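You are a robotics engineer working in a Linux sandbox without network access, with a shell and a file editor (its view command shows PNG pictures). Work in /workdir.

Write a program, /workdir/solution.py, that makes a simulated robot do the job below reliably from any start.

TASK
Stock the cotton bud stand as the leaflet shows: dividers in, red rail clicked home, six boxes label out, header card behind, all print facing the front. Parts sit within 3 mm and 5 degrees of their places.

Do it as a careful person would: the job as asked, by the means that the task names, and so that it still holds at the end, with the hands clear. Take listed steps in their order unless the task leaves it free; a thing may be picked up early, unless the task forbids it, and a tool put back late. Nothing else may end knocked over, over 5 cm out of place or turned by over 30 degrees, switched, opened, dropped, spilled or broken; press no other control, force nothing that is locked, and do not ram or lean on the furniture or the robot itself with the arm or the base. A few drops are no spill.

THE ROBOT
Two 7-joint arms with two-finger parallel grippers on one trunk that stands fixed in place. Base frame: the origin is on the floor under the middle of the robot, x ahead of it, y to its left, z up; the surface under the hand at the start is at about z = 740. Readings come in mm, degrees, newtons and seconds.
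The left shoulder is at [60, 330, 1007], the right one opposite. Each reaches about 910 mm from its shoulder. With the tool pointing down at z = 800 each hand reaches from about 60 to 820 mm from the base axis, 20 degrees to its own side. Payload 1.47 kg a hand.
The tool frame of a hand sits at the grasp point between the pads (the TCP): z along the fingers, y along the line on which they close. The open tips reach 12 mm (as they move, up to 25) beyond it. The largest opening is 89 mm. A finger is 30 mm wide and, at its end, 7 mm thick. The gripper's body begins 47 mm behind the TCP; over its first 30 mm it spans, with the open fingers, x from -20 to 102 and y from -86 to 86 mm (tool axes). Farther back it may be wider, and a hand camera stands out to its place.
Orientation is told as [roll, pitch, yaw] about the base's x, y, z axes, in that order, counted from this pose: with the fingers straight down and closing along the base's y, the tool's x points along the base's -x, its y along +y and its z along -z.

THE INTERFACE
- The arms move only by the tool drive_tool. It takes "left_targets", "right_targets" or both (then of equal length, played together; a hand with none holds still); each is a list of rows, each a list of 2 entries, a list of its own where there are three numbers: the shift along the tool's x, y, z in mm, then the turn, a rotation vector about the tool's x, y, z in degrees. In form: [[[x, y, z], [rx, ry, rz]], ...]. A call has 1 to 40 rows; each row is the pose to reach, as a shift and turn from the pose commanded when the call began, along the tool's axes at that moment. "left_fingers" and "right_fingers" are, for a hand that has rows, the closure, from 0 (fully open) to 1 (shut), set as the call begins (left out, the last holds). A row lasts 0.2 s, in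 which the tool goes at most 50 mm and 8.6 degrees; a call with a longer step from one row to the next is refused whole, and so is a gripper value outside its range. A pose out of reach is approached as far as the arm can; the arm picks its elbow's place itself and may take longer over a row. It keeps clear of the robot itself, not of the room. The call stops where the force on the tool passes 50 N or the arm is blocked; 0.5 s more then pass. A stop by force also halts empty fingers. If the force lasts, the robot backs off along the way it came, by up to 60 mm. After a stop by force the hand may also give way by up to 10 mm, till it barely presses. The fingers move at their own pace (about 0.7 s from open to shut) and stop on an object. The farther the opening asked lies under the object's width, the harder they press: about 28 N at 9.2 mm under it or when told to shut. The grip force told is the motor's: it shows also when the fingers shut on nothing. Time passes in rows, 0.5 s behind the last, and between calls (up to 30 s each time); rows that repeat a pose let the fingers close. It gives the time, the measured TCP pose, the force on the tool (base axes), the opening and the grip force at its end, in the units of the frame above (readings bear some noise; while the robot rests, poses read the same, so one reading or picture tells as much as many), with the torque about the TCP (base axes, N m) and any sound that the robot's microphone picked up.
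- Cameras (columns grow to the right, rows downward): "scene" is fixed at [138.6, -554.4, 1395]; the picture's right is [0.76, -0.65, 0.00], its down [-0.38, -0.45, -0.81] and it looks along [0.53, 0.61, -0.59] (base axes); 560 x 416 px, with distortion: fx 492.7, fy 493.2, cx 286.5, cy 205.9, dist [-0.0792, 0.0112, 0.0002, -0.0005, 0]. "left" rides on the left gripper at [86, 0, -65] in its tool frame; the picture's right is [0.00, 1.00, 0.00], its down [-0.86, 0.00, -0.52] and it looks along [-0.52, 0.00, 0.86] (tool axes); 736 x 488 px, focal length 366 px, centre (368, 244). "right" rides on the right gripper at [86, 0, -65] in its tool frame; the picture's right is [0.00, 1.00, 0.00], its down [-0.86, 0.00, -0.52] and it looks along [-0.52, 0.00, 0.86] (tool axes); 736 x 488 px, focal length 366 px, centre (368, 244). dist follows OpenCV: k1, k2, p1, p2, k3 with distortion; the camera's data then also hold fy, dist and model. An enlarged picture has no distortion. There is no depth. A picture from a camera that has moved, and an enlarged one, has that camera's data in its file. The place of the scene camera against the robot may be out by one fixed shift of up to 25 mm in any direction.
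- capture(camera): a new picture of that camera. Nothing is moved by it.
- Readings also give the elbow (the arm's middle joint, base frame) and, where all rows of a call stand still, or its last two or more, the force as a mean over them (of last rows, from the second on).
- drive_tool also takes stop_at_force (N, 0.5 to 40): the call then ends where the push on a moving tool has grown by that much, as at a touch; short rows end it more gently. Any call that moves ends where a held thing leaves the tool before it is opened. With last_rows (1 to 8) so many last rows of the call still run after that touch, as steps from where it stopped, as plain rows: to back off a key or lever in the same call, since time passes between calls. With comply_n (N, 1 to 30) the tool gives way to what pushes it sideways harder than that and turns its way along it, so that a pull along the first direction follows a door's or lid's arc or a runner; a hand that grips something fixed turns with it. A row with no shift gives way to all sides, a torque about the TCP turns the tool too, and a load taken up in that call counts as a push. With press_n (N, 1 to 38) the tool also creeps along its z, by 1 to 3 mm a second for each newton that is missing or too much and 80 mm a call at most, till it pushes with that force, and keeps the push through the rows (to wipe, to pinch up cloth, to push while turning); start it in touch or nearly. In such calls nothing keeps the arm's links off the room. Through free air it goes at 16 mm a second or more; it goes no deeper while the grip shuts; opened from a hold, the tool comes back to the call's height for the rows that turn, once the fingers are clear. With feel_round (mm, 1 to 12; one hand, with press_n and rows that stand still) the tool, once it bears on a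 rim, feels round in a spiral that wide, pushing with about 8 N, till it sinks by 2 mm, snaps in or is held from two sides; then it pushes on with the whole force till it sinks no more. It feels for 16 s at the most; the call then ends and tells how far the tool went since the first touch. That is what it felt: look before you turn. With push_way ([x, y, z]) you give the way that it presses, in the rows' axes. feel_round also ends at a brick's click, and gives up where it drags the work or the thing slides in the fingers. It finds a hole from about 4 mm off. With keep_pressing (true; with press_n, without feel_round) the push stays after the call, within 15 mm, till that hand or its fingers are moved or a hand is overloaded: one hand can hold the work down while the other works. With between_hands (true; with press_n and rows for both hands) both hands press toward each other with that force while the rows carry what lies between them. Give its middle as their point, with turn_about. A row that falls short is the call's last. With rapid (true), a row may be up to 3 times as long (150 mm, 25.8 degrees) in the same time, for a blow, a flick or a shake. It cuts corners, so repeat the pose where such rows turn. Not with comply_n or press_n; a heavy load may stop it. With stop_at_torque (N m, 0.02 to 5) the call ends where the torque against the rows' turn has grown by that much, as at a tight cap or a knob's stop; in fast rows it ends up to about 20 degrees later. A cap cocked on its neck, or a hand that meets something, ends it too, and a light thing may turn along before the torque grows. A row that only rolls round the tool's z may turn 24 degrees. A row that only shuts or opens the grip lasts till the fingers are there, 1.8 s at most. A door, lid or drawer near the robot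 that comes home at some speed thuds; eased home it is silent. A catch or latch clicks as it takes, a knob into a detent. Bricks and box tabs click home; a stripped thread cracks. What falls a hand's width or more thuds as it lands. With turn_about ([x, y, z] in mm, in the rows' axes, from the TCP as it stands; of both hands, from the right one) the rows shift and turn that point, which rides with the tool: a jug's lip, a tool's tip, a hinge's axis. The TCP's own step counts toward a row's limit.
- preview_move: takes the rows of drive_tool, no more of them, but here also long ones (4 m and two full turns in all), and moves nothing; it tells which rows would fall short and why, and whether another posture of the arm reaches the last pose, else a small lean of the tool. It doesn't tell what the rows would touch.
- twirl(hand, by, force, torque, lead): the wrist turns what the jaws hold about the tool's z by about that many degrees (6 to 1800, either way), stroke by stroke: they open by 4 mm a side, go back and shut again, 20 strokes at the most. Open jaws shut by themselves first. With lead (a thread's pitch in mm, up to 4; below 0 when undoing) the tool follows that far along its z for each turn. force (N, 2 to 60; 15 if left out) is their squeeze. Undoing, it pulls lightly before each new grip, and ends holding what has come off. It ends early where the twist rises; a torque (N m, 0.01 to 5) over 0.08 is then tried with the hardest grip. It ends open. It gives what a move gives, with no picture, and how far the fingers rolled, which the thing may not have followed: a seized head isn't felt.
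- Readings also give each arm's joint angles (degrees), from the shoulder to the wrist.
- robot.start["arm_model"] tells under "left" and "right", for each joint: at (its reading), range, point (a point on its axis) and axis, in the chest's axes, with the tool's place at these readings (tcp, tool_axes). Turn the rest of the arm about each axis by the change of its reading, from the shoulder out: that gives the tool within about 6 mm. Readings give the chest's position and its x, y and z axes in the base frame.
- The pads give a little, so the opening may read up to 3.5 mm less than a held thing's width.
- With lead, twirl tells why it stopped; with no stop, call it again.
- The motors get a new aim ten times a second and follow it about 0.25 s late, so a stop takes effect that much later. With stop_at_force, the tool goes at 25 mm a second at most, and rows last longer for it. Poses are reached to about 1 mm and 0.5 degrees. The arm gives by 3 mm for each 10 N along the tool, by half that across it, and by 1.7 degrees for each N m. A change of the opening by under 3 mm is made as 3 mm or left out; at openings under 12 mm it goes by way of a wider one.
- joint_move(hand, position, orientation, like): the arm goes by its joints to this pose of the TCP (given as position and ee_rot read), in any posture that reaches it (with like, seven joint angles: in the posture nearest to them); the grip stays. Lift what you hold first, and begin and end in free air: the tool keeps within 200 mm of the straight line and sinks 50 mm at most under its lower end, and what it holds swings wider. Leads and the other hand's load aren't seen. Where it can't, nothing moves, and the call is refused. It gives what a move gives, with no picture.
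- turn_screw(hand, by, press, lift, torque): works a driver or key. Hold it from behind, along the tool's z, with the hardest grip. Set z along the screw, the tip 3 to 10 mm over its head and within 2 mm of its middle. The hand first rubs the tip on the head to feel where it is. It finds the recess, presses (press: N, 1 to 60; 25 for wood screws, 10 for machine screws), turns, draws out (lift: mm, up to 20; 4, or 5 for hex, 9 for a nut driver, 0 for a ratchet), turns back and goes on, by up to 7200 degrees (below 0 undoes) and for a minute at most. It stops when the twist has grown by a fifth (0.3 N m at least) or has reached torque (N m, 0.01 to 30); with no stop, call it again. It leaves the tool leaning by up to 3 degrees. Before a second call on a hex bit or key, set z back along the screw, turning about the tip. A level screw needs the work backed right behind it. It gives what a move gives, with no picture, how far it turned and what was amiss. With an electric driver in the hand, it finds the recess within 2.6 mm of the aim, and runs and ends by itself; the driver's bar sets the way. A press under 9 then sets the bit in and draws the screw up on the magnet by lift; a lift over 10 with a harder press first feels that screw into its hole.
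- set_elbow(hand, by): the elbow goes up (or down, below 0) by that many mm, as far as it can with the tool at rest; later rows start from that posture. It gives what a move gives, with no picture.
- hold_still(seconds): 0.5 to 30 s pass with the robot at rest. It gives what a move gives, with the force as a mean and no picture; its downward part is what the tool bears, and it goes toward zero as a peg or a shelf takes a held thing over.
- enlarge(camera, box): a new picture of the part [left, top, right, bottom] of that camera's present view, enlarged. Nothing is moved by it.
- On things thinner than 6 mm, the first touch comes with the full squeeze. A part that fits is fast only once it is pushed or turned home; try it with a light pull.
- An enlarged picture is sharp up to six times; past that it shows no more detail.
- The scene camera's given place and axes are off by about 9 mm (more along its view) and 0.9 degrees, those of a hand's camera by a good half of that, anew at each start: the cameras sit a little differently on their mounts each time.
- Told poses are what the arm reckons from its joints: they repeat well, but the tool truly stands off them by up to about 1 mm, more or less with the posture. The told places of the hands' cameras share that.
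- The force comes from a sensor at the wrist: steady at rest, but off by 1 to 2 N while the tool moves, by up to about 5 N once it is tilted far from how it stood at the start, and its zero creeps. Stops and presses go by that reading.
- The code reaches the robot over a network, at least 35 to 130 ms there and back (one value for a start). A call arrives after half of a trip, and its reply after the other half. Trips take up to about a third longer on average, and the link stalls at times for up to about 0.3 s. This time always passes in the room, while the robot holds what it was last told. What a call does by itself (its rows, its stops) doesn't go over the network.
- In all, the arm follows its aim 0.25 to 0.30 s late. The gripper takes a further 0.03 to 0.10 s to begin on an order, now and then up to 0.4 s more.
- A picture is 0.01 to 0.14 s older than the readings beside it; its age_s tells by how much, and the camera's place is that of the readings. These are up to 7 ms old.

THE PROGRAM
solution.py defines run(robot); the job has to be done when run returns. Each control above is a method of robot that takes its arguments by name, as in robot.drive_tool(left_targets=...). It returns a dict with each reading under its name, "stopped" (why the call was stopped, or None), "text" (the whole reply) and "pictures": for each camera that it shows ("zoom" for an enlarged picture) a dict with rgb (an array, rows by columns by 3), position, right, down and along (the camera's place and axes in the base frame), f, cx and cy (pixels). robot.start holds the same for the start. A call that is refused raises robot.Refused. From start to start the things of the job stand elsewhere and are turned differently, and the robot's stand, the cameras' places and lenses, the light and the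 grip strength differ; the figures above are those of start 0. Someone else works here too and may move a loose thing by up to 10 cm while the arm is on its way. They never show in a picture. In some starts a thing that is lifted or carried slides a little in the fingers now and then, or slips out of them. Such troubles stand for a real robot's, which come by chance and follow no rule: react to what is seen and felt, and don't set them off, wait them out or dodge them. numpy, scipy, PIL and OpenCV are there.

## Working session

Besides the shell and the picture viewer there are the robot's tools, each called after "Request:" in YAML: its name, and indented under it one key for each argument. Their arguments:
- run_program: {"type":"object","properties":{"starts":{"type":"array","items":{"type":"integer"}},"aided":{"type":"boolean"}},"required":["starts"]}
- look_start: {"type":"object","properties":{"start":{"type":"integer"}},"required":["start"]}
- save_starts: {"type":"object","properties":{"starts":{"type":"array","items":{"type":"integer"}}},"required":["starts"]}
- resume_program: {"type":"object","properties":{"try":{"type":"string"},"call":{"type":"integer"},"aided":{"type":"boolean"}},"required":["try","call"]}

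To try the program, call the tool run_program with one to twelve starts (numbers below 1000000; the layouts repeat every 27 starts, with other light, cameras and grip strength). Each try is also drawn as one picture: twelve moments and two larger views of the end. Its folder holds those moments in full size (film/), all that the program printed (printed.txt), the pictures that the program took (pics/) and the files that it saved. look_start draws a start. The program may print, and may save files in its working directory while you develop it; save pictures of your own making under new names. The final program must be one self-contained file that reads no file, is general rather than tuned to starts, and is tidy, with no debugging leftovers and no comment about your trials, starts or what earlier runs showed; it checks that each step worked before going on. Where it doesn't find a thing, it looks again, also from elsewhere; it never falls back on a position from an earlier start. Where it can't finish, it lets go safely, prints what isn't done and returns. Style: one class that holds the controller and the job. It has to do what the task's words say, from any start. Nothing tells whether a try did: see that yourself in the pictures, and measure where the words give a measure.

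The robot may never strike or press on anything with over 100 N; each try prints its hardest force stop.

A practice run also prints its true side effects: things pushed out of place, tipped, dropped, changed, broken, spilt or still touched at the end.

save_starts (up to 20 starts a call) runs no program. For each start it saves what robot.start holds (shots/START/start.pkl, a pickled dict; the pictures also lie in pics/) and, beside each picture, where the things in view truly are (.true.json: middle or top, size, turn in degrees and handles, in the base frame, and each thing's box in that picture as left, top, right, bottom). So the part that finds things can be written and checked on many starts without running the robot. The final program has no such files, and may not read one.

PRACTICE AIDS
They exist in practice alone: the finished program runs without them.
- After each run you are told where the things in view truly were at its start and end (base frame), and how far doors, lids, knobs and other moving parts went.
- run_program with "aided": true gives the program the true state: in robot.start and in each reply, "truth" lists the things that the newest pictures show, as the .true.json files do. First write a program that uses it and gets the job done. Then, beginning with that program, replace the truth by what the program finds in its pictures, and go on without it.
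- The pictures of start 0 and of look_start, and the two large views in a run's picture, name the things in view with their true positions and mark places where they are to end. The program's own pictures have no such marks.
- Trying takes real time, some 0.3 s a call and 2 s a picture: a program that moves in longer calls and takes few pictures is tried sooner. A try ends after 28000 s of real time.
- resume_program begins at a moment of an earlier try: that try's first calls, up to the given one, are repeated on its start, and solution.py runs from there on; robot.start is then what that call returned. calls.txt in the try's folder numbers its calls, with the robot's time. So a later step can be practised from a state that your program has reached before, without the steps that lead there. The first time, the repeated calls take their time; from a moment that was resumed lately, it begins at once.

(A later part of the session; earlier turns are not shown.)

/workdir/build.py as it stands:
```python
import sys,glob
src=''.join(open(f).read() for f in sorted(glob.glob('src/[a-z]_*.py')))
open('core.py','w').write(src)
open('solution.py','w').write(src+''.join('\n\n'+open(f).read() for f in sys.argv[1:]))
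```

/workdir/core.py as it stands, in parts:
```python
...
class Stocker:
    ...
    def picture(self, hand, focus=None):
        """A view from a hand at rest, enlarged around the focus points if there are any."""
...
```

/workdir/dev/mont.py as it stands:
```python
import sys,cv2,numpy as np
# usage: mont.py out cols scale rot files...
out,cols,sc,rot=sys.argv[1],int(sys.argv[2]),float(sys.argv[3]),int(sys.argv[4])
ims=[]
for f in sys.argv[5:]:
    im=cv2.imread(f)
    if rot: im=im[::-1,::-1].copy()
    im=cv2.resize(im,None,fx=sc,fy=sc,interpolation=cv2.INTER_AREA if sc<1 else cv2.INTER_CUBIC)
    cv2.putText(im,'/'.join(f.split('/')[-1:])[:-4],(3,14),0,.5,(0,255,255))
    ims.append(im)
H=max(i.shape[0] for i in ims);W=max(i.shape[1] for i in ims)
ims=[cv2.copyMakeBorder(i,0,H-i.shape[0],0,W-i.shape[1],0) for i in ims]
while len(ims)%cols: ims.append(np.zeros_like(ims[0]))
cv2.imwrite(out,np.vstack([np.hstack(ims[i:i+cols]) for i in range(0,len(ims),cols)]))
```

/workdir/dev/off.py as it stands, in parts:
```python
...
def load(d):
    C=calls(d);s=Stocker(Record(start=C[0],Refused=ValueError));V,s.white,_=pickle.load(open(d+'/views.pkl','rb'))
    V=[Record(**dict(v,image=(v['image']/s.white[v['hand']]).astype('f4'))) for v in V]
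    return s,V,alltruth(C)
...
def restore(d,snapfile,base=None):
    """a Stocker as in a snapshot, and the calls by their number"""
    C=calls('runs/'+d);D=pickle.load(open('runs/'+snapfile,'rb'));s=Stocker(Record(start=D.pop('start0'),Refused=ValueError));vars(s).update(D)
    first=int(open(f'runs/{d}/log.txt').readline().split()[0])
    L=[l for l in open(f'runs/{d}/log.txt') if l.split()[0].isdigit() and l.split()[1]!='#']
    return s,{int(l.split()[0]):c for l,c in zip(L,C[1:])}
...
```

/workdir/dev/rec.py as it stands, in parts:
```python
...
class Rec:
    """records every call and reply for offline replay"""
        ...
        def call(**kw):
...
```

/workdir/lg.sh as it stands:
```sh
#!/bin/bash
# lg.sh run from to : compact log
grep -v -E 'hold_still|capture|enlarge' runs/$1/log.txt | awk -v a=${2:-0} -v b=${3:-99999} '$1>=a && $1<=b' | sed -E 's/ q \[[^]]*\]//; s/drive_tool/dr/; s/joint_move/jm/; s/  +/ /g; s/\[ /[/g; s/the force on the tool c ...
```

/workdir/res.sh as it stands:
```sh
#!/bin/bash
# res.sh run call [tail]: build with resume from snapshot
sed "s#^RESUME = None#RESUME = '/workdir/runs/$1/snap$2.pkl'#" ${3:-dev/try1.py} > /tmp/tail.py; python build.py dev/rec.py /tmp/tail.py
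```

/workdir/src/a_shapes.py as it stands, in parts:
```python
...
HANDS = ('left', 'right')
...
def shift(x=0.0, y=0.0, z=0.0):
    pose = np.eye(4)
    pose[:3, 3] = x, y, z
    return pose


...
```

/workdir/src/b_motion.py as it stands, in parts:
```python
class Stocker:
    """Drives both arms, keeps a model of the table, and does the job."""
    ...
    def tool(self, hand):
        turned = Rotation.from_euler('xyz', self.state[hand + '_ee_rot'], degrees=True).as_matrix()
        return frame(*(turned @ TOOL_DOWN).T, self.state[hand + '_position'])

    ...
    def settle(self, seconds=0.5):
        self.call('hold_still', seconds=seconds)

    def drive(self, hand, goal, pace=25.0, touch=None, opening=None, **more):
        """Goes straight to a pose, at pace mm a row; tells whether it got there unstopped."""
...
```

```bash
cd /workdir; ls runs; cat dev/world.py; cat t.py
```

```text
002_start1
004_start0
005_start0
006_start0
007_start0
008_start0
009_start0
010_start1
010_start2
010_start3
010_start4
010_start5
010_start6
010_start7
010_start8
011_start1
011_start14
011_start8
012_start0
013_start0
014_start0
015_start0
016_start0
017_start0
from dev.off import *
from lay import truth
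def world(n):
    s=Stocker(Record(start=pickle.load(open(f'shots/{n}/start.pkl','rb')),Refused=ValueError))
    T=truth(n);P=lambda t:shift(*t['centre'][:2],TABLE)@turn(Z,t['yaw'])
    if n==14: T.append(dict(name='lane divider',centre=[703,557],yaw=26))
    def add(name,kind,pose): s.things[name]=s.thing(name,kind,pose)
    k=0
    for t in T:
        if t['name']=='cotton bud stand': add('stand','stand',P(t));add('leaflet','leaflet',shift(t['centre'][0]+225,t['centre'][1]+40,TABLE)@turn(Z,-90))
        if t['name']=='new bud box': k+=1;add(f'box {k}','box',P(t))
        if t['name']=='price rail': add('rail','rail',P(t)@shift(z=5));add('rail rest','rail rest',P(t))
        if t['name']=='header card': add('card','card',P(t)@shift(z=6));add('card rest','card rest',P(t)@shift(y=-20.5))
        if t['name']=='lane divider':
            if t['centre'][1]>0: add('divider 1','divider',P(t)@shift(z=6))
            else: add('divider 2','divider',P(t)@shift(z=6));add('divider rest','divider rest',P(t))
    l=s.things['card rest'].pose[1,3]+140;r=s.things['divider rest'].pose[1,3]-70
    s.fences=[block((280,1200),(l,1200),(TABLE,TABLE+140)),block((280,1200),(-1200,r),(TABLE,TABLE+110))]
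    return s
def tilt(p): 
    g=p.grasp.tool;return f"{p.hand[0]}{p.name.split()[-1][:2]} c{p.cost:.1f} t{np.degrees(np.arctan2(g[0,2],-g[2,2])):.0f} d{p.grasp.depth} l{np.degrees(np.arcsin(p.put.way.poses[-1][2,1])):.0f}"
from dev.world import *
for n in map(int,sys.argv[1:]):
    s=world(n);out=[];t=time.time();S=s.things['stand'].pose
    for slot in s.slots():
        ways=s.in_place(slot.ways,S);best=None
        for name,th in s.things.items():
            if th.kind!=slot.kind or th.placed: continue
            for hand in HANDS:
                if slot.kind=='divider' and (name=='divider 1')!=(slot.place[0,3]<0): continue
                if slot.kind=='box' and slot.place[0,3]*SIDE[hand]>1: continue
                best=s.plan(hand,name,ways,best.cost if best else 12) or best
        if best: th=s.things[best.name];out.append(tilt(best))
        else: 
            th=next(t for t in s.things.values() if t.kind==slot.kind and not t.placed);out.append('NONE '+slot.kind)
        th.placed=True;th.pose=S@slot.place
    print(n,S[:2,3],' | '.join(out),round(time.time()-t),flush=True)
```

View /workdir/start0/pics/000_scene.png

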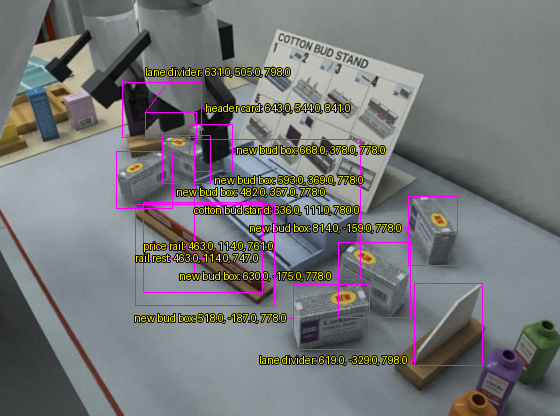

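```bash
cd /workdir && ls runs/017_start0 runs/013_start0; ./lg.sh 017_start0 | tail -30; tail -5 runs/017_start0/calls.txt
```

```text
runs/013_start0:
calls.pkl
calls.txt
film
film.png
log.txt
pics
printed.txt
snap46.pkl
snap70.pkl
snap93.pkl
solution.py

runs/017_start0:
calls.pkl
calls.txt
film
film.png
log.txt
pics
printed.txt
snap71.pkl
snap95.pkl
solution.py
72 dr right t 164.8 [632.2, 53.1, 911.8] [0.3, -0.3, 177.2] F [-0.1, 0.2, 0.1] w 18.0 0.0 
73 jm right t 166.7 [579.9, -36.2, 1034.4] [-7.5, -11.8, 113.4] F [-0.1, -0.1, 0.0] w 18.0 0.1 
74 jm right t 168.6 [476.1, -130.8, 1075.4] [10.7, -24.7, 43.1] F [0.0, -0.2, 0.3] w 18.0 0.2 
75 dr right t 170.6 [476.2, -130.6, 1075.4] [10.7, -24.7, 43.2] F [0.1, -0.4, 0.2] w 88.7 0.1 
75 # plan card 0.42 26 [0.07 0. 188.61 180. 0. 0. ]
76 dr left t 172.9 [483.6, 367.5, 1081.1] [-19.9, -23.0, -32.3] F [0.0, -0.1, 0.4] w 24.1 0.0 
77 jm left t 175.3 [569.1, 457.4, 1057.9] [9.8, -11.2, -118.3] F [0.1, -0.1, 0.7] w 24.1 0.1 
78 jm left t 177.7 [644.1, 547.0, 1011.9] [0.1, -0.1, 162.6] F [-0.1, -0.2, 0.3] w 24.1 0.0 
79 dr left t 178.9 [643.8, 546.3, 982.5] [0.0, 0.0, 162.7] F [-0.2, -0.2, 0.5] w 24.1 0.1 
81 # close look [card [642.7 542.6 745.8] [0.4 -0. -17.3] s=0.83 n=82] [card rest [637.3 522.5 739.9] [0. -0. -17.2] s=0.91 n=50] [left divider [629.6 504.7 745.6] [0.3 0. -17.3] s=0.86 n=101]
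82 dr left t 181.5 [643.2, 542.4, 982.1] [0.1, -0.1, 162.7] F [-0.2, 0.1, 0.4] w 24.1 0.1 
83 dr left t 184.7 [642.8, 542.7, 934.5] [0.1, -0.1, 162.7] F [-0.1, -0.3, 0.5] w 24.1 0.1 
84 dr left t 186.1 [642.8, 542.9, 934.4] [-0.2, -0.1, 162.7] F [0.0, 0.7, 0.4] w 4.1 25.4 
85 dr left t 187.4 [642.6, 542.5, 942.5] [-0.2, -0.1, 162.7] F [0.2, 0.7, -0.5] w 4.1 25.4 
86 dr left t 191.5 [598.4, 556.3, 961.4] [0.0, 14.3, 162.7] F [0.2, 0.2, -0.2] w 4.1 25.6 
87 dr left t 195.7 [700.5, 524.3, 962.0] [0.1, 14.5, 162.7] F [-0.2, 0.2, 0.1] w 4.1 25.9 
88 dr left t 197.2 [701.0, 524.9, 954.0] [0.1, 14.6, 162.7] F [0.0, 0.0, 0.2] w 4.1 25.8 
89 dr left t 198.7 [701.0, 524.9, 954.1] [0.1, 14.6, 162.7] F [0.0, -0.2, 0.5] w 18.0 0.1 
90 dr left t 201.2 [690.9, 528.1, 993.5] [0.1, 14.6, 162.7] F [-0.1, -0.4, 0.2] w 18.0 0.0 
92 # slid [card [746.9 508.8 772.3] [-0.6 -15.7 -17.2] s=0.93 n=63]
92 # slid [card rest [636.3 522.3 739.8] [0. -0. -17.2] s=0.89 n=71]
92 # slid [left divider [625.3 504.7 745.6] [-0. 0. -17.2] s=0.73 n=46]
92 # plan left divider left 1.51 26 [-47.58 0. 60.11 180. 0. 0. ]
93 dr left t 205.2 [690.9, 527.9, 993.1] [0.1, 14.6, 162.7] F [-0.1, -0.3, 0.3] w 24.1 0.1 
94 dr left t 206.8 [691.0, 528.0, 1022.8] [0.1, 14.5, 162.7] F [0.1, -0.1, 0.4] w 24.1 0.1 
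95 jm left t 208.7 [399.5, 329.9, 1160.1] [0.1, 0.4, -180.0] F [-0.2, 0.1, 0.0] w 24.1 0.0 
91 202.3 s hold_still
92 202.4 s capture
93 205.2 s drive_tool
94 206.8 s drive_tool
95 208.7 s joint_move
```

```bash
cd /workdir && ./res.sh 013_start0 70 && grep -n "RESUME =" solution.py
```

```text
1274:RESUME = '/workdir/runs/013_start0/snap70.pkl'
```

Request:
resume_program:
  try: "013_start0"
  call: 70
  aided: true

```text
start 0: the program ran to its end; ended at 320 s after 90 calls; force stops 0; side effects: none; picture: runs/018_start0/film.png
truly, at the start (base frame, mm): cotton bud stand middle [636.0, 111.0, 780.0], turned -93.0 degrees; lane divider middle [631.0, 505.0, 798.0], turned -17.0 degrees; lane divider middle [619.0, -329.0, 798.0], turned -3.0 degrees; header card middle [643.0, 544.0, 841.0], turned -17.0 degrees; new bud box middle [482.0, 357.0, 778.0], turned -167.0 degrees; new bud box middle [593.0, 369.0, 778.0], turned 103.0 degrees; new bud box middle [668.0, 378.0, 778.0], turned -84.0 degrees; new bud box middle [518.0, -187.0, 778.0], turned -27.0 degrees; new bud box middle [630.0, -175.0, 778.0], turned 98.0 degrees; new bud box middle [814.0, -159.0, 778.0], turned -120.0 degrees; price rail middle [463.0, 114.0, 761.0], turned -82.0 degrees; rail rest middle [463.0, 114.0, 747.0], turned -82.0 degrees
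truly, at the end (base frame, mm): cotton bud stand middle [636.0, 111.0, 780.0], turned -93.0 degrees; lane divider middle [638.0, 168.0, 799.0], turned -3.0 degrees; lane divider middle [632.0, 53.0, 799.0], turned -3.0 degrees; header card middle [722.0, 520.0, 863.0], turned -17.0 degrees; new bud box middle [482.0, 357.0, 778.0], turned -167.0 degrees; new bud box middle [593.0, 369.0, 778.0], turned 103.0 degrees; new bud box middle [668.0, 378.0, 778.0], turned -84.0 degrees; new bud box middle [518.0, -187.0, 778.0], turned -27.0 degrees; new bud box middle [630.0, -175.0, 778.0], turned 98.0 degrees; new bud box middle [814.0, -159.0, 778.0], turned -120.0 degrees; price rail middle [566.0, 114.0, 763.0], turned -92.0 degrees; divider rest middle [619.0, -328.0, 755.0], turned -3.0 degrees; rail rest middle [463.0, 114.0, 747.0], turned -82.0 degrees; almond tester middle [520.0, -435.0, 792.0], turned -10.0 degrees; wild fig tester middle [605.0, -425.0, 792.0], turned -78.0 degrees
~^^^^^^
  File "solution.py", line 1231, in fill
    take = self.grab(plan)
  File "solution.py", line 1089, in grab
    self.travel(hand, plan.take.tools[0], plan.take.posture)
    ~~~~~~~~~~~^^^^^^^^^^^^^^^^^^^^^^^^^^^^^^^^^^^^^^^^^^^^^
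  File "solution.py", line 549, in travel
    self.pass_along(hand, route)
    ~~~~~~~~~~~~~~~^^^^^^^^^^^^^
  File "solution.py", line 555, in pass_along
    raise RuntimeError(f'the {hand} hand has no free route')
RuntimeError: the left hand has no free route

cpu 11.054481162 calls 160
```

```bash
cd /workdir && ./lg.sh 018_start0 92 | cut -c1-210; ls runs/018_start0
```

```text
92 # slid [card [743.5 510.9 770.2] [-0.5 -15. -17.3] s=0.95 n=98]
92 # slid [card rest [635.6 522.1 739.8] [0. 0. -17.3] s=0.90 n=72]
92 # slid [left divider [626.2 505.2 745.7] [0.5 -0.1 -17.3] s=0.76 n=50]
92 # plan left divider left 2.42 26 [-51.46 0. 56.87 178.46 0. 23.49]
93 dr left t 199.1 [691.4, 527.9, 992.8] [-0.1, 14.5, 162.6] F [-0.1, -0.3, 0.1] w 24.1 0.0 
94 dr left t 200.6 [662.5, 519.2, 1023.0] [-0.1, 14.5, 162.7] F [-0.1, -0.2, 0.4] w 24.1 0.1 
95 jm left t 202.6 [499.2, 498.6, 909.0] [0.0, 15.1, 162.7] F [0.1, -0.3, 0.2] w 24.1 0.0 
96 dr left t 204.7 [565.6, 524.4, 849.1] [0.0, 15.0, 162.6] F [-0.2, -0.4, 0.6] w 24.1 0.1 
98 # close look [left divider [629.8 504.4 745.5] [0. -0.1 -17.2] s=0.88 n=64] [card rest [636.7 523.1 740. ] [0. 0. -17.2] s=0.87 n=33] [card [747.2 510. 770.5] [-0.8 -15.2 -17.2] s=0.71 n=19]
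99 dr left t 207.1 [568.6, 523.2, 848.6] [0.0, 15.0, 162.6] F [-0.1, -0.1, 0.5] w 24.1 0.0 
100 dr left t 210.4 [580.6, 519.1, 802.4] [0.0, 15.0, 162.6] F [-0.2, -0.2, 0.7] w 24.1 0.0 
101 dr left t 212.1 [581.0, 519.8, 802.5] [0.0, 15.0, 162.6] F [-0.3, -0.1, 0.4] w 4.1 25.3 
102 dr left t 214.2 [580.3, 519.6, 834.6] [0.0, 15.0, 162.6] F [-0.2, -0.2, -0.1] w 4.1 25.7 
103 dr left t 215.9 [551.5, 509.3, 893.8] [0.1, 14.9, 162.6] F [-0.2, -0.2, -0.3] w 4.1 26.3 
104 jm left t 218.2 [582.8, 170.5, 935.1] [0.2, 15.2, 177.2] F [-0.3, -0.2, -0.2] w 4.1 25.1 
105 dr left t 219.9 [582.8, 170.8, 874.7] [0.2, 15.1, 177.2] F [-0.3, -0.1, -0.1] w 4.1 26.4 
107 # stand [stand [636.5 110.4 740.2] [-0. 0. -92.5] s=0.98 n=376]
108 # side [stand [636.5 110.4 740.2] [-0. 0. -92.5] s=0.92 n=355]
108 # measured [stand [636.5 110.4 740.2] [-0. 0. -92.5] s=0.96 n=726] [left divider [634.9 168.2 809.1] [-0. -0.1 -2.8] s=0.94 n=160] [0.59 0.1 -9.24 0.16 -0.04 0.09]
109 dr left t 223.1 [581.4, 170.5, 884.5] [0.2, 15.1, 177.2] F [-0.1, -0.2, -0.3] w 4.1 26.0 
110 dr left t 224.6 [582.0, 170.5, 876.3] [0.2, 15.1, 177.2] F [-0.2, -0.3, 0.1] w 4.1 25.9 
111 dr left t 225.5 [581.9, 170.4, 876.5] [0.2, 15.1, 177.2] F [-0.1, -0.3, 0.0] w 4.1 25.6 
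112 dr left t 226.4 [581.9, 170.5, 876.5] [0.2, 15.1, 177.2] F [-0.1, -0.3, 0.1] w 4.1 25.8 
113 dr left t 227.2 [581.9, 170.4, 876.5] [0.2, 15.1, 177.2] F [-0.2, -0.5, 0.0] w 4.1 25.9 
114 dr left t 228.1 [581.7, 172.2, 876.5] [0.2, 15.1, 177.2] F [-0.3, -0.3, -0.1] w 4.1 25.6 
115 dr left t 236.8 [582.0, 171.4, 828.4] [0.2, 15.1, 177.2] F [-0.1, -0.2, 0.0] w 4.1 25.8 
116 dr left t 238.6 [581.9, 171.2, 821.8] [0.2, 15.1, 177.2] F [-0.2, -0.3, -0.1] w 4.1 25.4 
117 dr left t 239.9 [585.4, 171.2, 821.2] [0.3, 15.1, 177.2] F [-0.3, -0.7, 0.0] w 4.1 25.9 
118 dr left t 242.6 [585.6, 171.2, 812.7] [0.2, 15.1, 177.2] F [-0.1, -0.3, 0.6] w 4.1 25.1 stopped in row 10 (left hand): TOUCH
118 # stopped [0.21 0.57 0.42 -0.08 -0.15 -0.23] [-0.1 -0.3 0.6]
119 dr left t 244.1 [585.5, 171.2, 812.7] [0.2, 15.1, 177.2] F [0.0, -0.4, 0.4] w 18.0 0.0 
120 dr left t 246.4 [574.7, 171.9, 851.6] [0.2, 15.1, 177.2] F [-0.1, -0.2, 0.1] w 18.0 0.0 
120 # plan rail right 0.81 15 [0. 0. 41.72 0. 180. 0. ]
121 dr left t 248.0 [545.9, 180.7, 851.9] [0.2, 15.1, 177.2] F [0.0, -0.5, 0.0] w 18.0 0.1 
122 jm left t 250.8 [484.2, 367.1, 1081.3] [-19.8, -22.6, -32.2] F [0.1, -0.2, 0.3] w 18.0 0.1 
123 dr left t 252.7 [484.3, 367.1, 1081.5] [-19.8, -22.6, -32.3] F [0.1, -0.3, 0.4] w 88.4 0.1 
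124 dr right t 254.5 [476.2, -130.1, 1075.0] [10.8, -24.8, 43.2] F [0.2, -0.3, -0.3] w 25.5 0.0 
125 jm right t 257.3 [497.3, -11.3, 982.1] [-12.7, -2.8, 161.1] F [0.0, -0.4, -0.1] w 25.5 0.0 
126 jm right t 260.0 [463.1, 113.3, 853.6] [-0.1, -0.1, -82.1] F [0.5, -0.3, -0.2] w 25.5 0.0 
127 dr right t 261.3 [463.2, 113.4, 823.2] [-0.2, -0.1, -82.2] F [0.5, -0.2, 0.1] w 25.5 0.0 
129 # close look [rail [462.8 113.2 745. ] [0.4 0.1 -82.4] s=0.86 n=89] [rail rest [462.7 113.3 740.1] [-0. -0. -82.4] s=0.89 n=41]
130 dr right t 263.6 [463.0, 113.4, 823.4] [-0.2, -0.1, -82.2] F [0.2, -0.2, 0.0] w 25.5 0.1 
131 dr right t 266.3 [463.4, 113.1, 786.7] [-0.2, -0.1, -82.2] F [0.2, -0.3, -0.1] w 25.5 0.2 
132 dr right t 267.9 [463.3, 112.9, 786.3] [-0.2, -0.1, -82.7] F [-0.1, -0.2, 0.6] w 6.1 27.3 
133 dr right t 269.5 [462.3, 113.5, 806.5] [-0.2, -0.1, -82.6] F [0.2, -0.5, -0.8] w 6.1 26.8 
134 dr right t 270.7 [462.3, 113.6, 836.3] [-0.2, -0.1, -82.6] F [0.0, 0.0, -0.1] w 6.1 27.7 
135 jm right t 271.8 [537.7, 94.0, 850.9] [0.2, 0.1, -92.3] F [0.2, -0.2, -0.4] w 6.1 27.2 
136 dr right t 273.1 [560.1, 113.6, 821.2] [0.2, 0.1, -92.3] F [0.4, -0.3, -0.4] w 6.1 27.3 
138 # stand [stand [636.4 111.3 740.2] [0.1 -0.1 -92.8] s=0.93 n=135]
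139 # side [stand [636.4 111.3 740.2] [0.1 -0.1 -92.8] s=0.90 n=274]
139 # measured [stand [636.4 111.2 740.3] [0.1 -0.1 -92.8] s=0.91 n=409] [rail [560.5 114.4 779.5] [0.5 -0.2 -92.5] s=0.91 n=134] [-0.71 0.38 0.36 0.29 -0.26 -0.24]
140 dr right t 275.8 [559.3, 114.2, 820.9] [0.2, 0.1, -92.3] F [0.1, -0.2, -0.5] w 6.1 27.2 
141 dr right t 277.5 [559.5, 114.7, 812.6] [-0.2, 0.4, -92.3] F [0.1, -0.3, -0.5] w 6.1 26.9 
142 dr right t 278.4 [559.6, 113.4, 812.0] [-0.2, 0.4, -92.3] F [-0.4, -0.6, -0.9] w 6.1 27.7 
143 dr right t 279.3 [560.2, 113.9, 812.3] [-0.2, 0.4, -92.3] F [0.1, -0.3, -0.4] w 6.1 27.0 
144 dr right t 280.2 [560.3, 113.9, 812.4] [-0.2, 0.4, -92.3] F [0.2, -0.3, -0.4] w 6.1 27.9 
145 dr right t 281.1 [560.3, 113.9, 812.4] [-0.2, 0.4, -92.3] F [0.4, -0.4, -0.4] w 6.1 27.3 
146 dr right t 283.5 [559.8, 114.1, 802.2] [-0.2, 0.4, -92.3] F [0.4, -0.2, -0.3] w 6.1 27.3 
147 dr right t 285.4 [566.5, 113.9, 802.5] [-0.2, 0.4, -92.3] F [0.2, 0.0, -0.8] w 6.1 27.6 
148 dr right t 288.9 [566.1, 112.9, 788.6] [-0.1, -0.1, -92.5] F [0.5, -1.3, 0.5] w 6.1 27.6 stopped in row 14 (right hand): TOUCH
148 # stopped [1.03 0.27 1.08 0.06 -0.26 0.02] [0.5 -1.3 0.5]
149 dr right t 292.4 [566.3, 113.0, 788.6] [-0.1, -0.1, -92.5] F [-0.1, -2.3, 0.9] w 6.1 27.8 stopped in row 14 (right hand): TOUCH
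149 # press [0.92 0.46 1.08 0.06 -0.26 0.02] [-0.1 -2.3 0.9] 0], [0.0, 1.0, 0.0], [0.0, 0.0, 1.0]]
150 dr right t 295.7 [566.3, 113.1, 788.6] [-0.1, -0.1, -92.5] F [-0.1, -2.4, 0.8] w 6.1 27.4 stopped in row 13 (right hand): TOUCH
150 # press [0.82 0.46 1.08 0.06 -0.26 0.02] [-0.1 -2.4 0.8] 0, 1.0, 0.0001], [0.0, -0.0001, 1.0]]
151 dr right t 299.4 [566.4, 113.1, 788.6] [-0.1, -0.1, -92.5] F [-0.2, -2.4, 0.9] w 6.1 27.0 stopped in row 15 (right hand): TOUCH
151 # press [0.81 0.56 1.08 0.06 -0.26 0.02] [-0.2 -2.4 0.9] 0, 1.0, 0.0001], [0.0, -0.0001, 1.0]]
152 dr right t 303.0 [566.4, 113.1, 788.6] [-0.1, -0.1, -92.5] F [-0.6, -2.2, 1.0] w 6.1 27.5 stopped in row 15 (right hand): TOUCH
152 # press [0.81 0.56 1.08 0.06 -0.26 0.02] [-0.6 -2.2 1. ] .0, 0.0001], [-0.0001, -0.0001, 1.0]]
153 dr right t 304.4 [565.9, 113.8, 788.5] [-0.1, -0.1, -92.5] F [0.6, 0.0, 0.0] w 20.1 0.1 
154 dr right t 306.3 [565.4, 113.7, 817.2] [-0.1, -0.1, -92.5] F [0.2, -0.3, -0.4] w 20.1 0.1 
154 # plan box 6 left 0.48 26 [0. 0. 73.44 180. 0. 0. ]
155 dr right t 308.3 [564.4, 113.8, 846.6] [-0.1, -0.1, -92.5] F [0.6, -0.1, -0.6] w 20.1 0.0 
156 jm right t 311.0 [551.8, -10.2, 998.5] [-12.9, -3.4, 157.1] F [0.6, -0.5, -0.2] w 20.1 0.0 
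157 jm right t 313.7 [475.4, -129.5, 1075.3] [11.2, -24.9, 42.8] F [0.2, -0.6, -0.4] w 20.1 0.1 
158 dr right t 315.6 [475.6, -129.3, 1075.3] [11.2, -24.8, 42.9] F [0.2, -0.7, -0.4] w 88.7 0.1 
159 dr left t 317.0 [484.3, 367.1, 1081.5] [-19.8, -22.6, -32.3] F [0.3, -0.3, 0.5] w 65.6 0.1 
160 jm left t 320.4 [399.7, 329.9, 1160.3] [-0.2, 0.0, 180.0] F [0.3, -0.2, 0.1] w 65.6 0.0 
calls.pkl
calls.txt
film
film.png
log.txt
pics
printed.txt
snap120.pkl
snap154.pkl
snap160.pkl
snap71.pkl
solution.py
```

View /workdir/runs/018_start0/film.png

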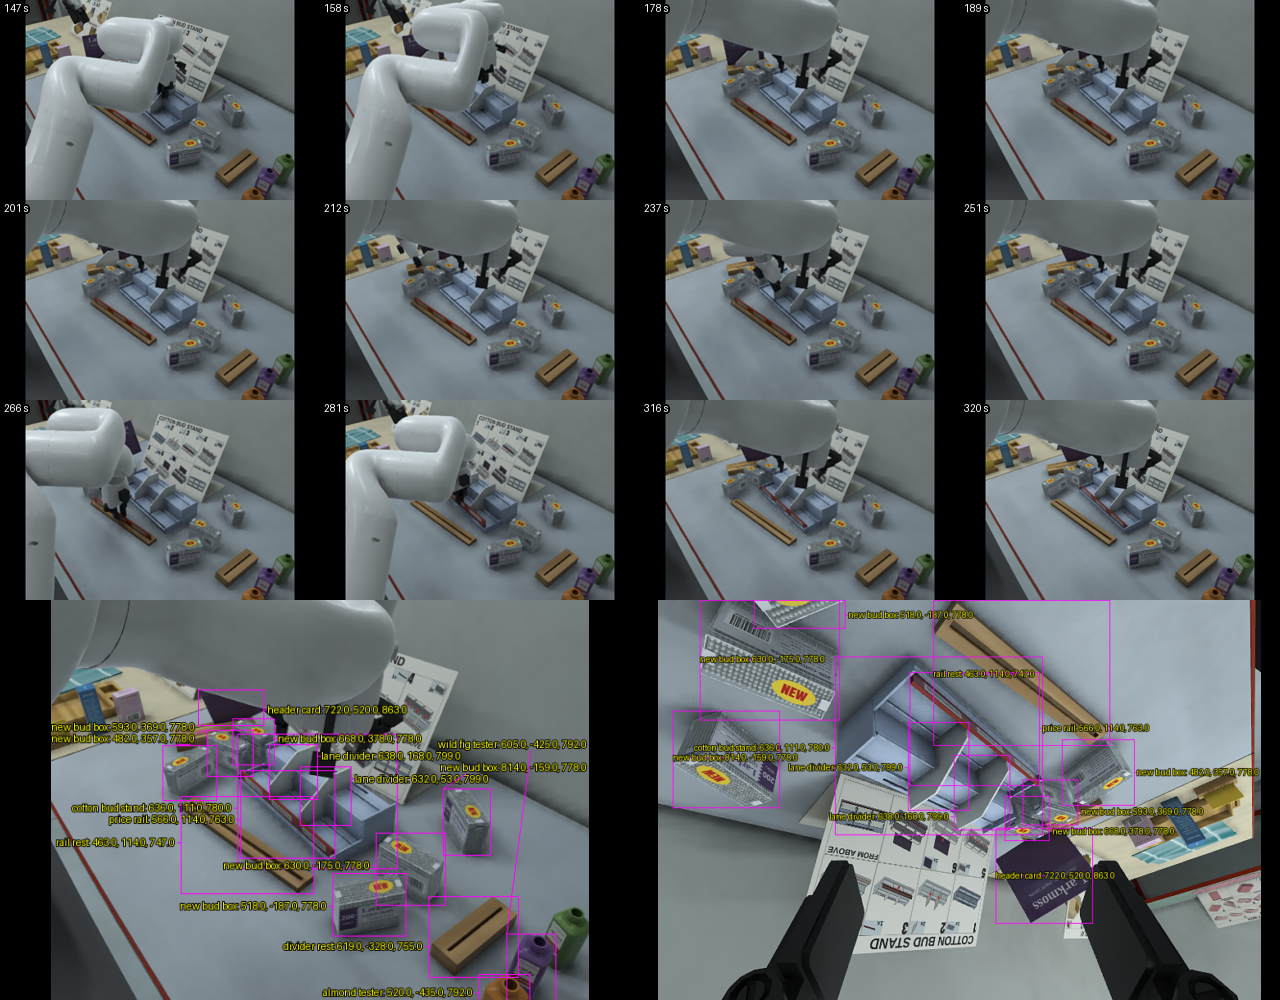

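```bash
cd /workdir && cat > t4.py <<'E'
from dev.off import *
s,K=restore('018_start0','018_start0/snap154.pkl')
print(K[149][2]['text'][:900]); print([k for k in K[149][2]])
E
python t4.py
cat > dev/exp.py <<'E'
def run(robot):
    r = Rec(robot); d = pickle.load(open('/workdir/runs/018_start0/snap154.pkl', 'rb')); r.start = d.pop('start0'); d.pop('i')
    s = Stocker(r); vars(s).update(d); s.state = robot.start; s.settle(); s.aimed = {h: s.tool(h) for h in HANDS}
    for f in (15, 20, 25, 30, 35, 38):
        s.call('drive_tool', right_targets=[[[0,0,0],[0,0,0]]]*8, press_n=f)
        print(f, s.state['right_position'], s.state['right_wrist_force'], s.state['stopped'], [l for l in s.state['text'].split('\n') if not any(k in l for k in ('left_', 'right_', 'chest', 'time_s'))])
    s.aimed = {h: s.tool(h) for h in HANDS}
    s.drive('right', shift(z=6) @ s.tool('right'), pace=0.5, touch=4)
    print(s.state['right_position'], s.state['right_wrist_force'], s.state['stopped'])
    s.picture('left')
E
python build.py dev/rec.py dev/exp.py
```

```text
time_s: 292.4
left_position: [484.3, 367.1, 1081.5]
left_ee_rot: [-19.8, -22.6, -32.3]
left_wrist_force: [0.4, -0.1, 0.5]
left_ft_torque: [0.04, 0.04, 0.0]
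left_grip_width: 88.4
left_grip_force: 0.1
left_joint angles: [-17.2, -10.8, -3.3, 113.8, 29.3, 81.5, 117.7]
left_elbow: [56.0, 332.0, 1304.8]
right_position: [566.3, 113.0, 788.6]
right_ee_rot: [-0.1, -0.1, -92.5]
right_wrist_force: [-0.1, -2.3, 0.9]
right_ft_torque: [0.05, 0.0, -0.01]
right_grip_width: 6.1
right_grip_force: 27.8
right_joint angles: [40.9, 52.3, 0.5, 68.6, -0.5, 59.3, -46.1]
right_elbow: [259.0, -157.0, 1145.0]
right joints allow a turn about the tool's z of: [240.0, -140.0]
chest position: [0.0, -0.2, 1006.9]
chest axes: [[1.0, 0.0, 0.0], [0.0, 1.0, 0.0], [0.0, 0.0, 1.0]]
stopped in row 14 (right hand): the force on the tool changed by as much as was asked; the commanded pose now lies on the row's line, as far along
['stopped', 'text', 'time_s', 'left_position', 'left_ee_rot', 'left_wrist_force', 'left_ft_torque', 'left_grip_width', 'left_grip_force', 'left_joint angles', 'left_elbow', 'right_position', 'right_ee_rot', 'right_wrist_force', 'right_ft_torque', 'right_grip_width', 'right_grip_force', 'right_joint angles', 'right_elbow', "right joints allow a turn about the tool's z of", 'chest position', 'chest axes', 'stopped in row 14 (right hand)', 'truth', 'pictures']
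```

Request:
resume_program:
  try: "018_start0"
  call: 152
  aided: true

```text
start 0: the program ran to its end; ended at 322 s after 9 calls; force stops 0; side effects: bs rail is still touched; picture: runs/019_start0/film.png
truly, at the start (base frame, mm): cotton bud stand middle [636.0, 111.0, 780.0], turned -93.0 degrees; lane divider middle [631.0, 505.0, 798.0], turned -17.0 degrees; lane divider middle [619.0, -329.0, 798.0], turned -3.0 degrees; header card middle [643.0, 544.0, 841.0], turned -17.0 degrees; new bud box middle [482.0, 357.0, 778.0], turned -167.0 degrees; new bud box middle [593.0, 369.0, 778.0], turned 103.0 degrees; new bud box middle [668.0, 378.0, 778.0], turned -84.0 degrees; new bud box middle [518.0, -187.0, 778.0], turned -27.0 degrees; new bud box middle [630.0, -175.0, 778.0], turned 98.0 degrees; new bud box middle [814.0, -159.0, 778.0], turned -120.0 degrees; price rail middle [463.0, 114.0, 761.0], turned -82.0 degrees; rail rest middle [463.0, 114.0, 747.0], turned -82.0 degrees
truly, at the end (base frame, mm): cotton bud stand middle [636.0, 111.0, 780.0], turned -93.0 degrees; lane divider middle [636.0, 168.0, 798.0], turned -3.0 degrees; lane divider middle [632.0, 53.0, 798.0], turned -3.0 degrees; header card middle [722.0, 520.0, 863.0], turned -17.0 degrees; new bud box middle [482.0, 357.0, 778.0], turned -167.0 degrees; new bud box middle [593.0, 369.0, 778.0], turned 103.0 degrees; new bud box middle [668.0, 378.0, 778.0], turned -84.0 degrees; new bud box middle [518.0, -187.0, 778.0], turned -27.0 degrees; new bud box middle [630.0, -175.0, 778.0], turned 98.0 degrees; new bud box middle [814.0, -159.0, 778.0], turned -120.0 degrees; price rail middle [566.0, 114.0, 762.0], turned -93.0 degrees;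 rail rest middle [463.0, 114.0, 747.0], turned -82.0 degrees; leaflet middle [872.0, 201.0, 873.0], turned -86.0 degrees; card rest middle [637.0, 524.0, 755.0], turned -17.0 degrees; divider rest middle [619.0, -328.0, 755.0], turned -3.0 degrees
15 [566.3, 112.7, 787.4] [-5.0, -8.3, 14.8] None ["right joints allow a turn about the tool's z of: [240.0, -140.0]"]
20 [566.4, 112.7, 787.4] [-7.4, -10.4, 19.3] None ["right joints allow a turn about the tool's z of: [240.0, -140.0]"]
25 [566.4, 112.7, 787.4] [-10.4, -13.0, 25.2] None ["right joints allow a turn about the tool's z of: [240.0, -150.0]"]
30 [566.4, 112.7, 787.3] [-12.6, -15.2, 29.7] None ["right joints allow a turn about the tool's z of: [240.0, -150.0]"]
35 [566.6, 113.0, 786.8] [-15.5, -17.8, 34.4] None ["right joints allow a turn about the tool's z of: [240.0, -150.0]"]
38 [566.6, 114.4, 783.9] [-15.5, -16.3, 36.0] None ["right joints allow a turn about the tool's z of: [240.0, -150.0]"]
[566.6, 114.5, 783.9] [-11.4, -13.1, 27.5] None
```

```bash
cd /workdir && ls runs/002_start1/pics runs/004_start0/pics runs/005_start0/pics pics p 2>/dev/null | head -80; cat runs/019_start0/log.txt | cut -c1-250
```

```text
p

pics:

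runs/002_start1/pics:
000_left.json
000_left.png
000_right.json
000_right.png
000_scene.json
000_scene.png

runs/004_start0/pics:
000_left.json
000_left.png
000_right.json
000_right.png
000_scene.json
000_scene.png
003_left.json
003_left.png
005_left.json
005_left.png
007_zoom.json
007_zoom.png
008_zoom.json
008_zoom.png
009_zoom.json
009_zoom.png
010_zoom.json
010_zoom.png
011_zoom.json
011_zoom.png

runs/005_start0/pics:
000_left.json
000_left.png
000_right.json
000_right.png
000_scene.json
000_scene.png
003_left.json
003_left.png
005_zoom.json
005_zoom.png
006_zoom.json
006_zoom.png
007_zoom.json
007_zoom.png
008_zoom.json
008_zoom.png
009_zoom.json
009_zoom.png
010_zoom.json
010_zoom.png
011_zoom.json
011_zoom.png
012_zoom.json
012_zoom.png
014_left.json
014_left.png
017_left.json
017_left.png
019_left.json
019_left.png
022_left.json
022_left.png
1   hold_still 
2   drive_tool right t 307.0 [566.3, 112.7, 787.4] [-0.2, -0.2, -92.6] q [40, 53, 1, 68, -1, 60, -46] F [-5.0, -8.3, 14.8] w 6.1 26.8  
3   drive_tool right t 309.3 [566.4, 112.7, 787.4] [-0.2, -0.2, -92.6] q [40, 53, 1, 68, -1, 60, -46] F [-7.4, -10.4, 19.3] w 6.1 27.0  
4   drive_tool right t 311.6 [566.4, 112.7, 787.4] [-0.2, -0.2, -92.6] q [40, 53, 1, 68, -1, 60, -46] F [-10.4, -13.0, 25.2] w 6.1 27.8  
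5   drive_tool right t 313.9 [566.4, 112.7, 787.3] [-0.1, -0.2, -92.6] q [40, 53, 1, 68, -1, 59, -46] F [-12.6, -15.2, 29.7] w 6.1 27.3  
6   drive_tool right t 316.2 [566.6, 113.0, 786.8] [0.1, 0.1, -92.6] q [40, 52, 1, 69, -1, 59, -46] F [-15.5, -17.8, 34.4] w 6.1 27.2  
7   drive_tool right t 318.4 [566.6, 114.4, 783.9] [0.1, 0.3, -92.6] q [40, 53, 1, 69, -1, 58, -46] F [-15.5, -16.3, 36.0] w 6.1 26.8  
8   drive_tool right t 321.7 [566.6, 114.5, 783.9] [0.1, 0.3, -92.6] q [40, 53, 1, 69, -1, 58, -46] F [-11.4, -13.1, 27.5] w 6.1 27.2  
9   capture left
```

```bash
cd /workdir && python dev/mont.py m.png 3 0.7 0 runs/004_start0/pics/00[5]_left.png runs/004_start0/pics/0*zoom.png; python -c "
from PIL import Image;print(Image.open('/workdir/m.png').size)"
```

```text
(1545, 684)
```

View /workdir/m.png

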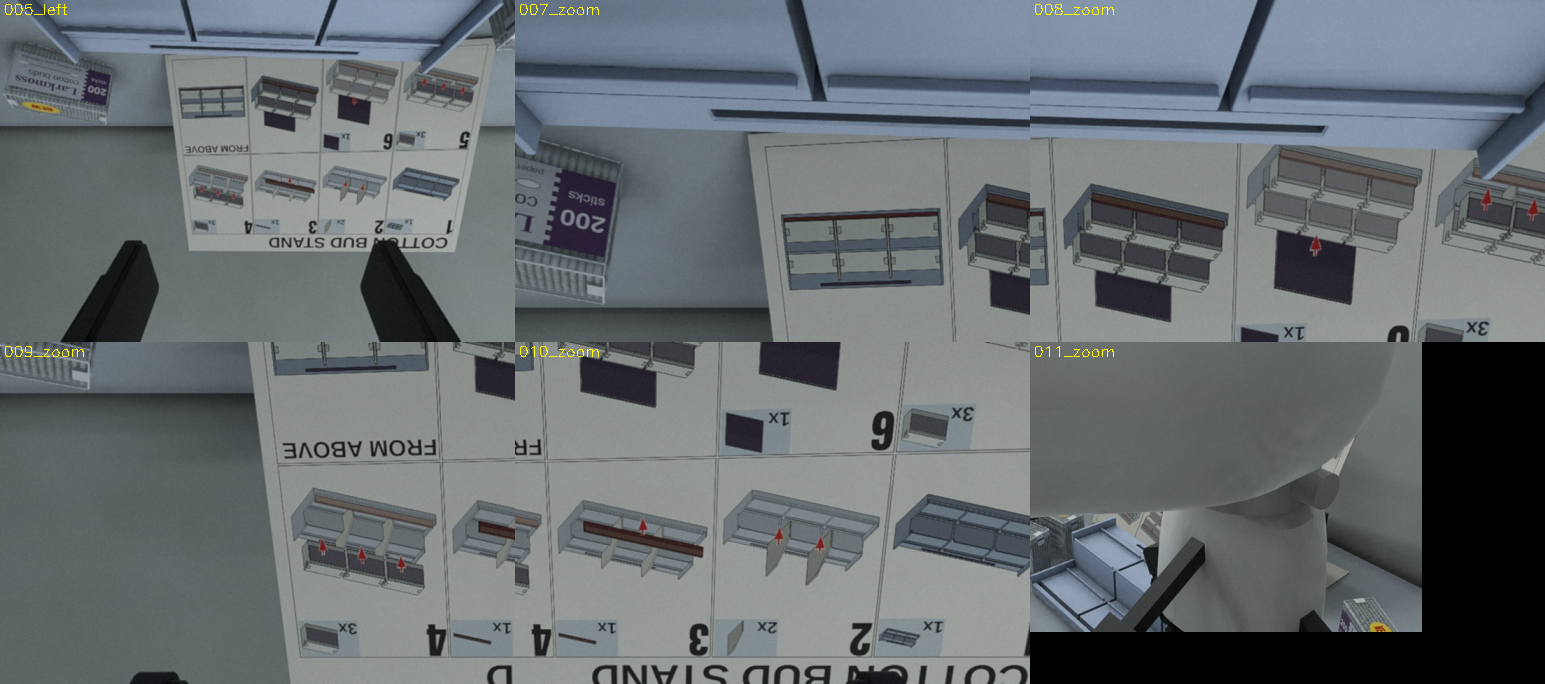

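```bash
cd /workdir && cat > dev/exp.py <<'E'
def run(robot):
    r = Rec(robot); d = pickle.load(open('/workdir/runs/018_start0/snap154.pkl', 'rb')); r.start = d.pop('start0'); d.pop('i')
    s = Stocker(r); vars(s).update(d); s.state = robot.start; s.settle()
    def go(dz, n, **k):
        s.call('drive_tool', right_targets=[[[0,0,-dz*(i+1)/n],[0,0,0]] for i in range(n)], **k)
        print(dz, k, s.state['right_position'], s.state['right_wrist_force'], s.state['right_ft_torque'], (s.state['stopped'] or '')[:18], [l for l in s.state['text'].split('\n') if not any(k in l for k in ('left_', 'right_', 'chest', 'time_s', 'joints allow', 'stopped in'))])
    go(3, 6, stop_at_force=3)
    for f in (13, 18, 25, 33, 40):
        go(-25, 25, stop_at_force=f)
        go(3, 6, stop_at_force=3)
    s.picture('left')
    print([t for t in r.truth if 'rail' in t['name']])
E
python build.py dev/rec.py dev/exp.py
```

```text
(no output)
```

Request:
resume_program:
  try: "018_start0"
  call: 152
  aided: true

```text
start 0: the program ran to its end; ended at 334 s after 13 calls; force stops 0; side effects: bs rail is still touched; picture: runs/020_start0/film.png
truly, at the start (base frame, mm): cotton bud stand middle [636.0, 111.0, 780.0], turned -93.0 degrees; lane divider middle [631.0, 505.0, 798.0], turned -17.0 degrees; lane divider middle [619.0, -329.0, 798.0], turned -3.0 degrees; header card middle [643.0, 544.0, 841.0], turned -17.0 degrees; new bud box middle [482.0, 357.0, 778.0], turned -167.0 degrees; new bud box middle [593.0, 369.0, 778.0], turned 103.0 degrees; new bud box middle [668.0, 378.0, 778.0], turned -84.0 degrees; new bud box middle [518.0, -187.0, 778.0], turned -27.0 degrees; new bud box middle [630.0, -175.0, 778.0], turned 98.0 degrees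; new bud box middle [814.0, -159.0, 778.0], turned -120.0 degrees; price rail middle [463.0, 114.0, 761.0], turned -82.0 degrees; rail rest middle [463.0, 114.0, 747.0], turned -82.0 degrees
truly, at the end (base frame, mm): cotton bud stand middle [636.0, 111.0, 780.0], turned -93.0 degrees; lane divider middle [636.0, 168.0, 799.0], turned -3.0 degrees; lane divider middle [632.0, 53.0, 799.0], turned -3.0 degrees; header card middle [722.0, 520.0, 863.0], turned -17.0 degrees; new bud box middle [482.0, 357.0, 778.0], turned -167.0 degrees; new bud box middle [593.0, 369.0, 778.0], turned 103.0 degrees; new bud box middle [668.0, 378.0, 778.0], turned -84.0 degrees; new bud box middle [518.0, -187.0, 778.0], turned -27.0 degrees; new bud box middle [630.0, -175.0, 778.0], turned 98.0 degrees; new bud box middle [814.0, -159.0, 778.0], turned -120.0 degrees; price rail middle [566.0, 114.0, 762.0], turned -93.0 degrees; rail rest middle [463.0, 114.0, 747.0], turned -82.0 degrees; leaflet middle [872.0, 201.0, 873.0], turned -86.0 degrees; card rest middle [637.0, 524.0, 755.0], turned -17.0 degrees; divider rest middle [619.0, -328.0, 755.0], turned -3.0 degrees
3 {'stop_at_force': 3} [566.3, 112.7, 787.4] [1.4, -0.6, -0.1] [-0.19, -0.05, -0.01] stopped in row 5 ( []
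-25 {'stop_at_force': 13} [566.3, 112.7, 787.4] [1.3, -0.8, 0.2] [-0.03, 0.03, 0.0] stopped in row 9 ( []
3 {'stop_at_force': 3} [566.3, 112.7, 787.4] [1.1, -0.9, -0.1] [-0.02, 0.0, 0.0] stopped in row 5 ( []
-25 {'stop_at_force': 18} [566.3, 112.7, 787.4] [1.1, -0.9, 0.2] [-0.06, 0.03, 0.0] stopped in row 13  []
3 {'stop_at_force': 3} [566.3, 112.7, 787.4] [1.0, -0.9, -0.1] [-0.03, -0.02, 0.0] stopped in row 4 ( []
-25 {'stop_at_force': 25} [566.3, 112.7, 787.4] [1.1, -1.1, 0.3] [-0.03, 0.04, 0.0] stopped in row 16  []
3 {'stop_at_force': 3} [566.3, 112.7, 787.4] [1.1, -0.7, 0.0] [-0.05, 0.02, 0.0] stopped in row 4 ( []
-25 {'stop_at_force': 33} [566.4, 112.8, 787.4] [-1.1, -3.1, 1.7] [-0.01, 0.03, 0.0] stopped in row 21  []
3 {'stop_at_force': 3} [566.2, 112.7, 787.4] [2.6, -1.3, 0.4] [-0.16, 0.04, 0.01] stopped in row 4 ( []
-25 {'stop_at_force': 40} [566.2, 112.7, 787.3] [1.6, -0.9, 0.2] [-0.06, 0.01, -0.01] stopped in row 24  []
3 {'stop_at_force': 3} [566.2, 112.7, 787.3] [2.8, -1.0, 0.1] [-0.08, 0.03, 0.01] stopped in row 5 ( []
[{'name': 'price rail', 'centre': [566.0, 114.0, 762.0], 'size': [338.0, 6.0, 32.0], 'yaw': -93.0, 'tilt': 0, 'foot_top_z': [746.0, 778.0]}, {'name': 'rail rest', 'centre': [463.0, 114.0, 747.0], 'size': [360.0, 40.0, 14.0], 'yaw': -82.0, 'tilt': 0, 'foot_top_z': [740.0, 754.0]}]
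```

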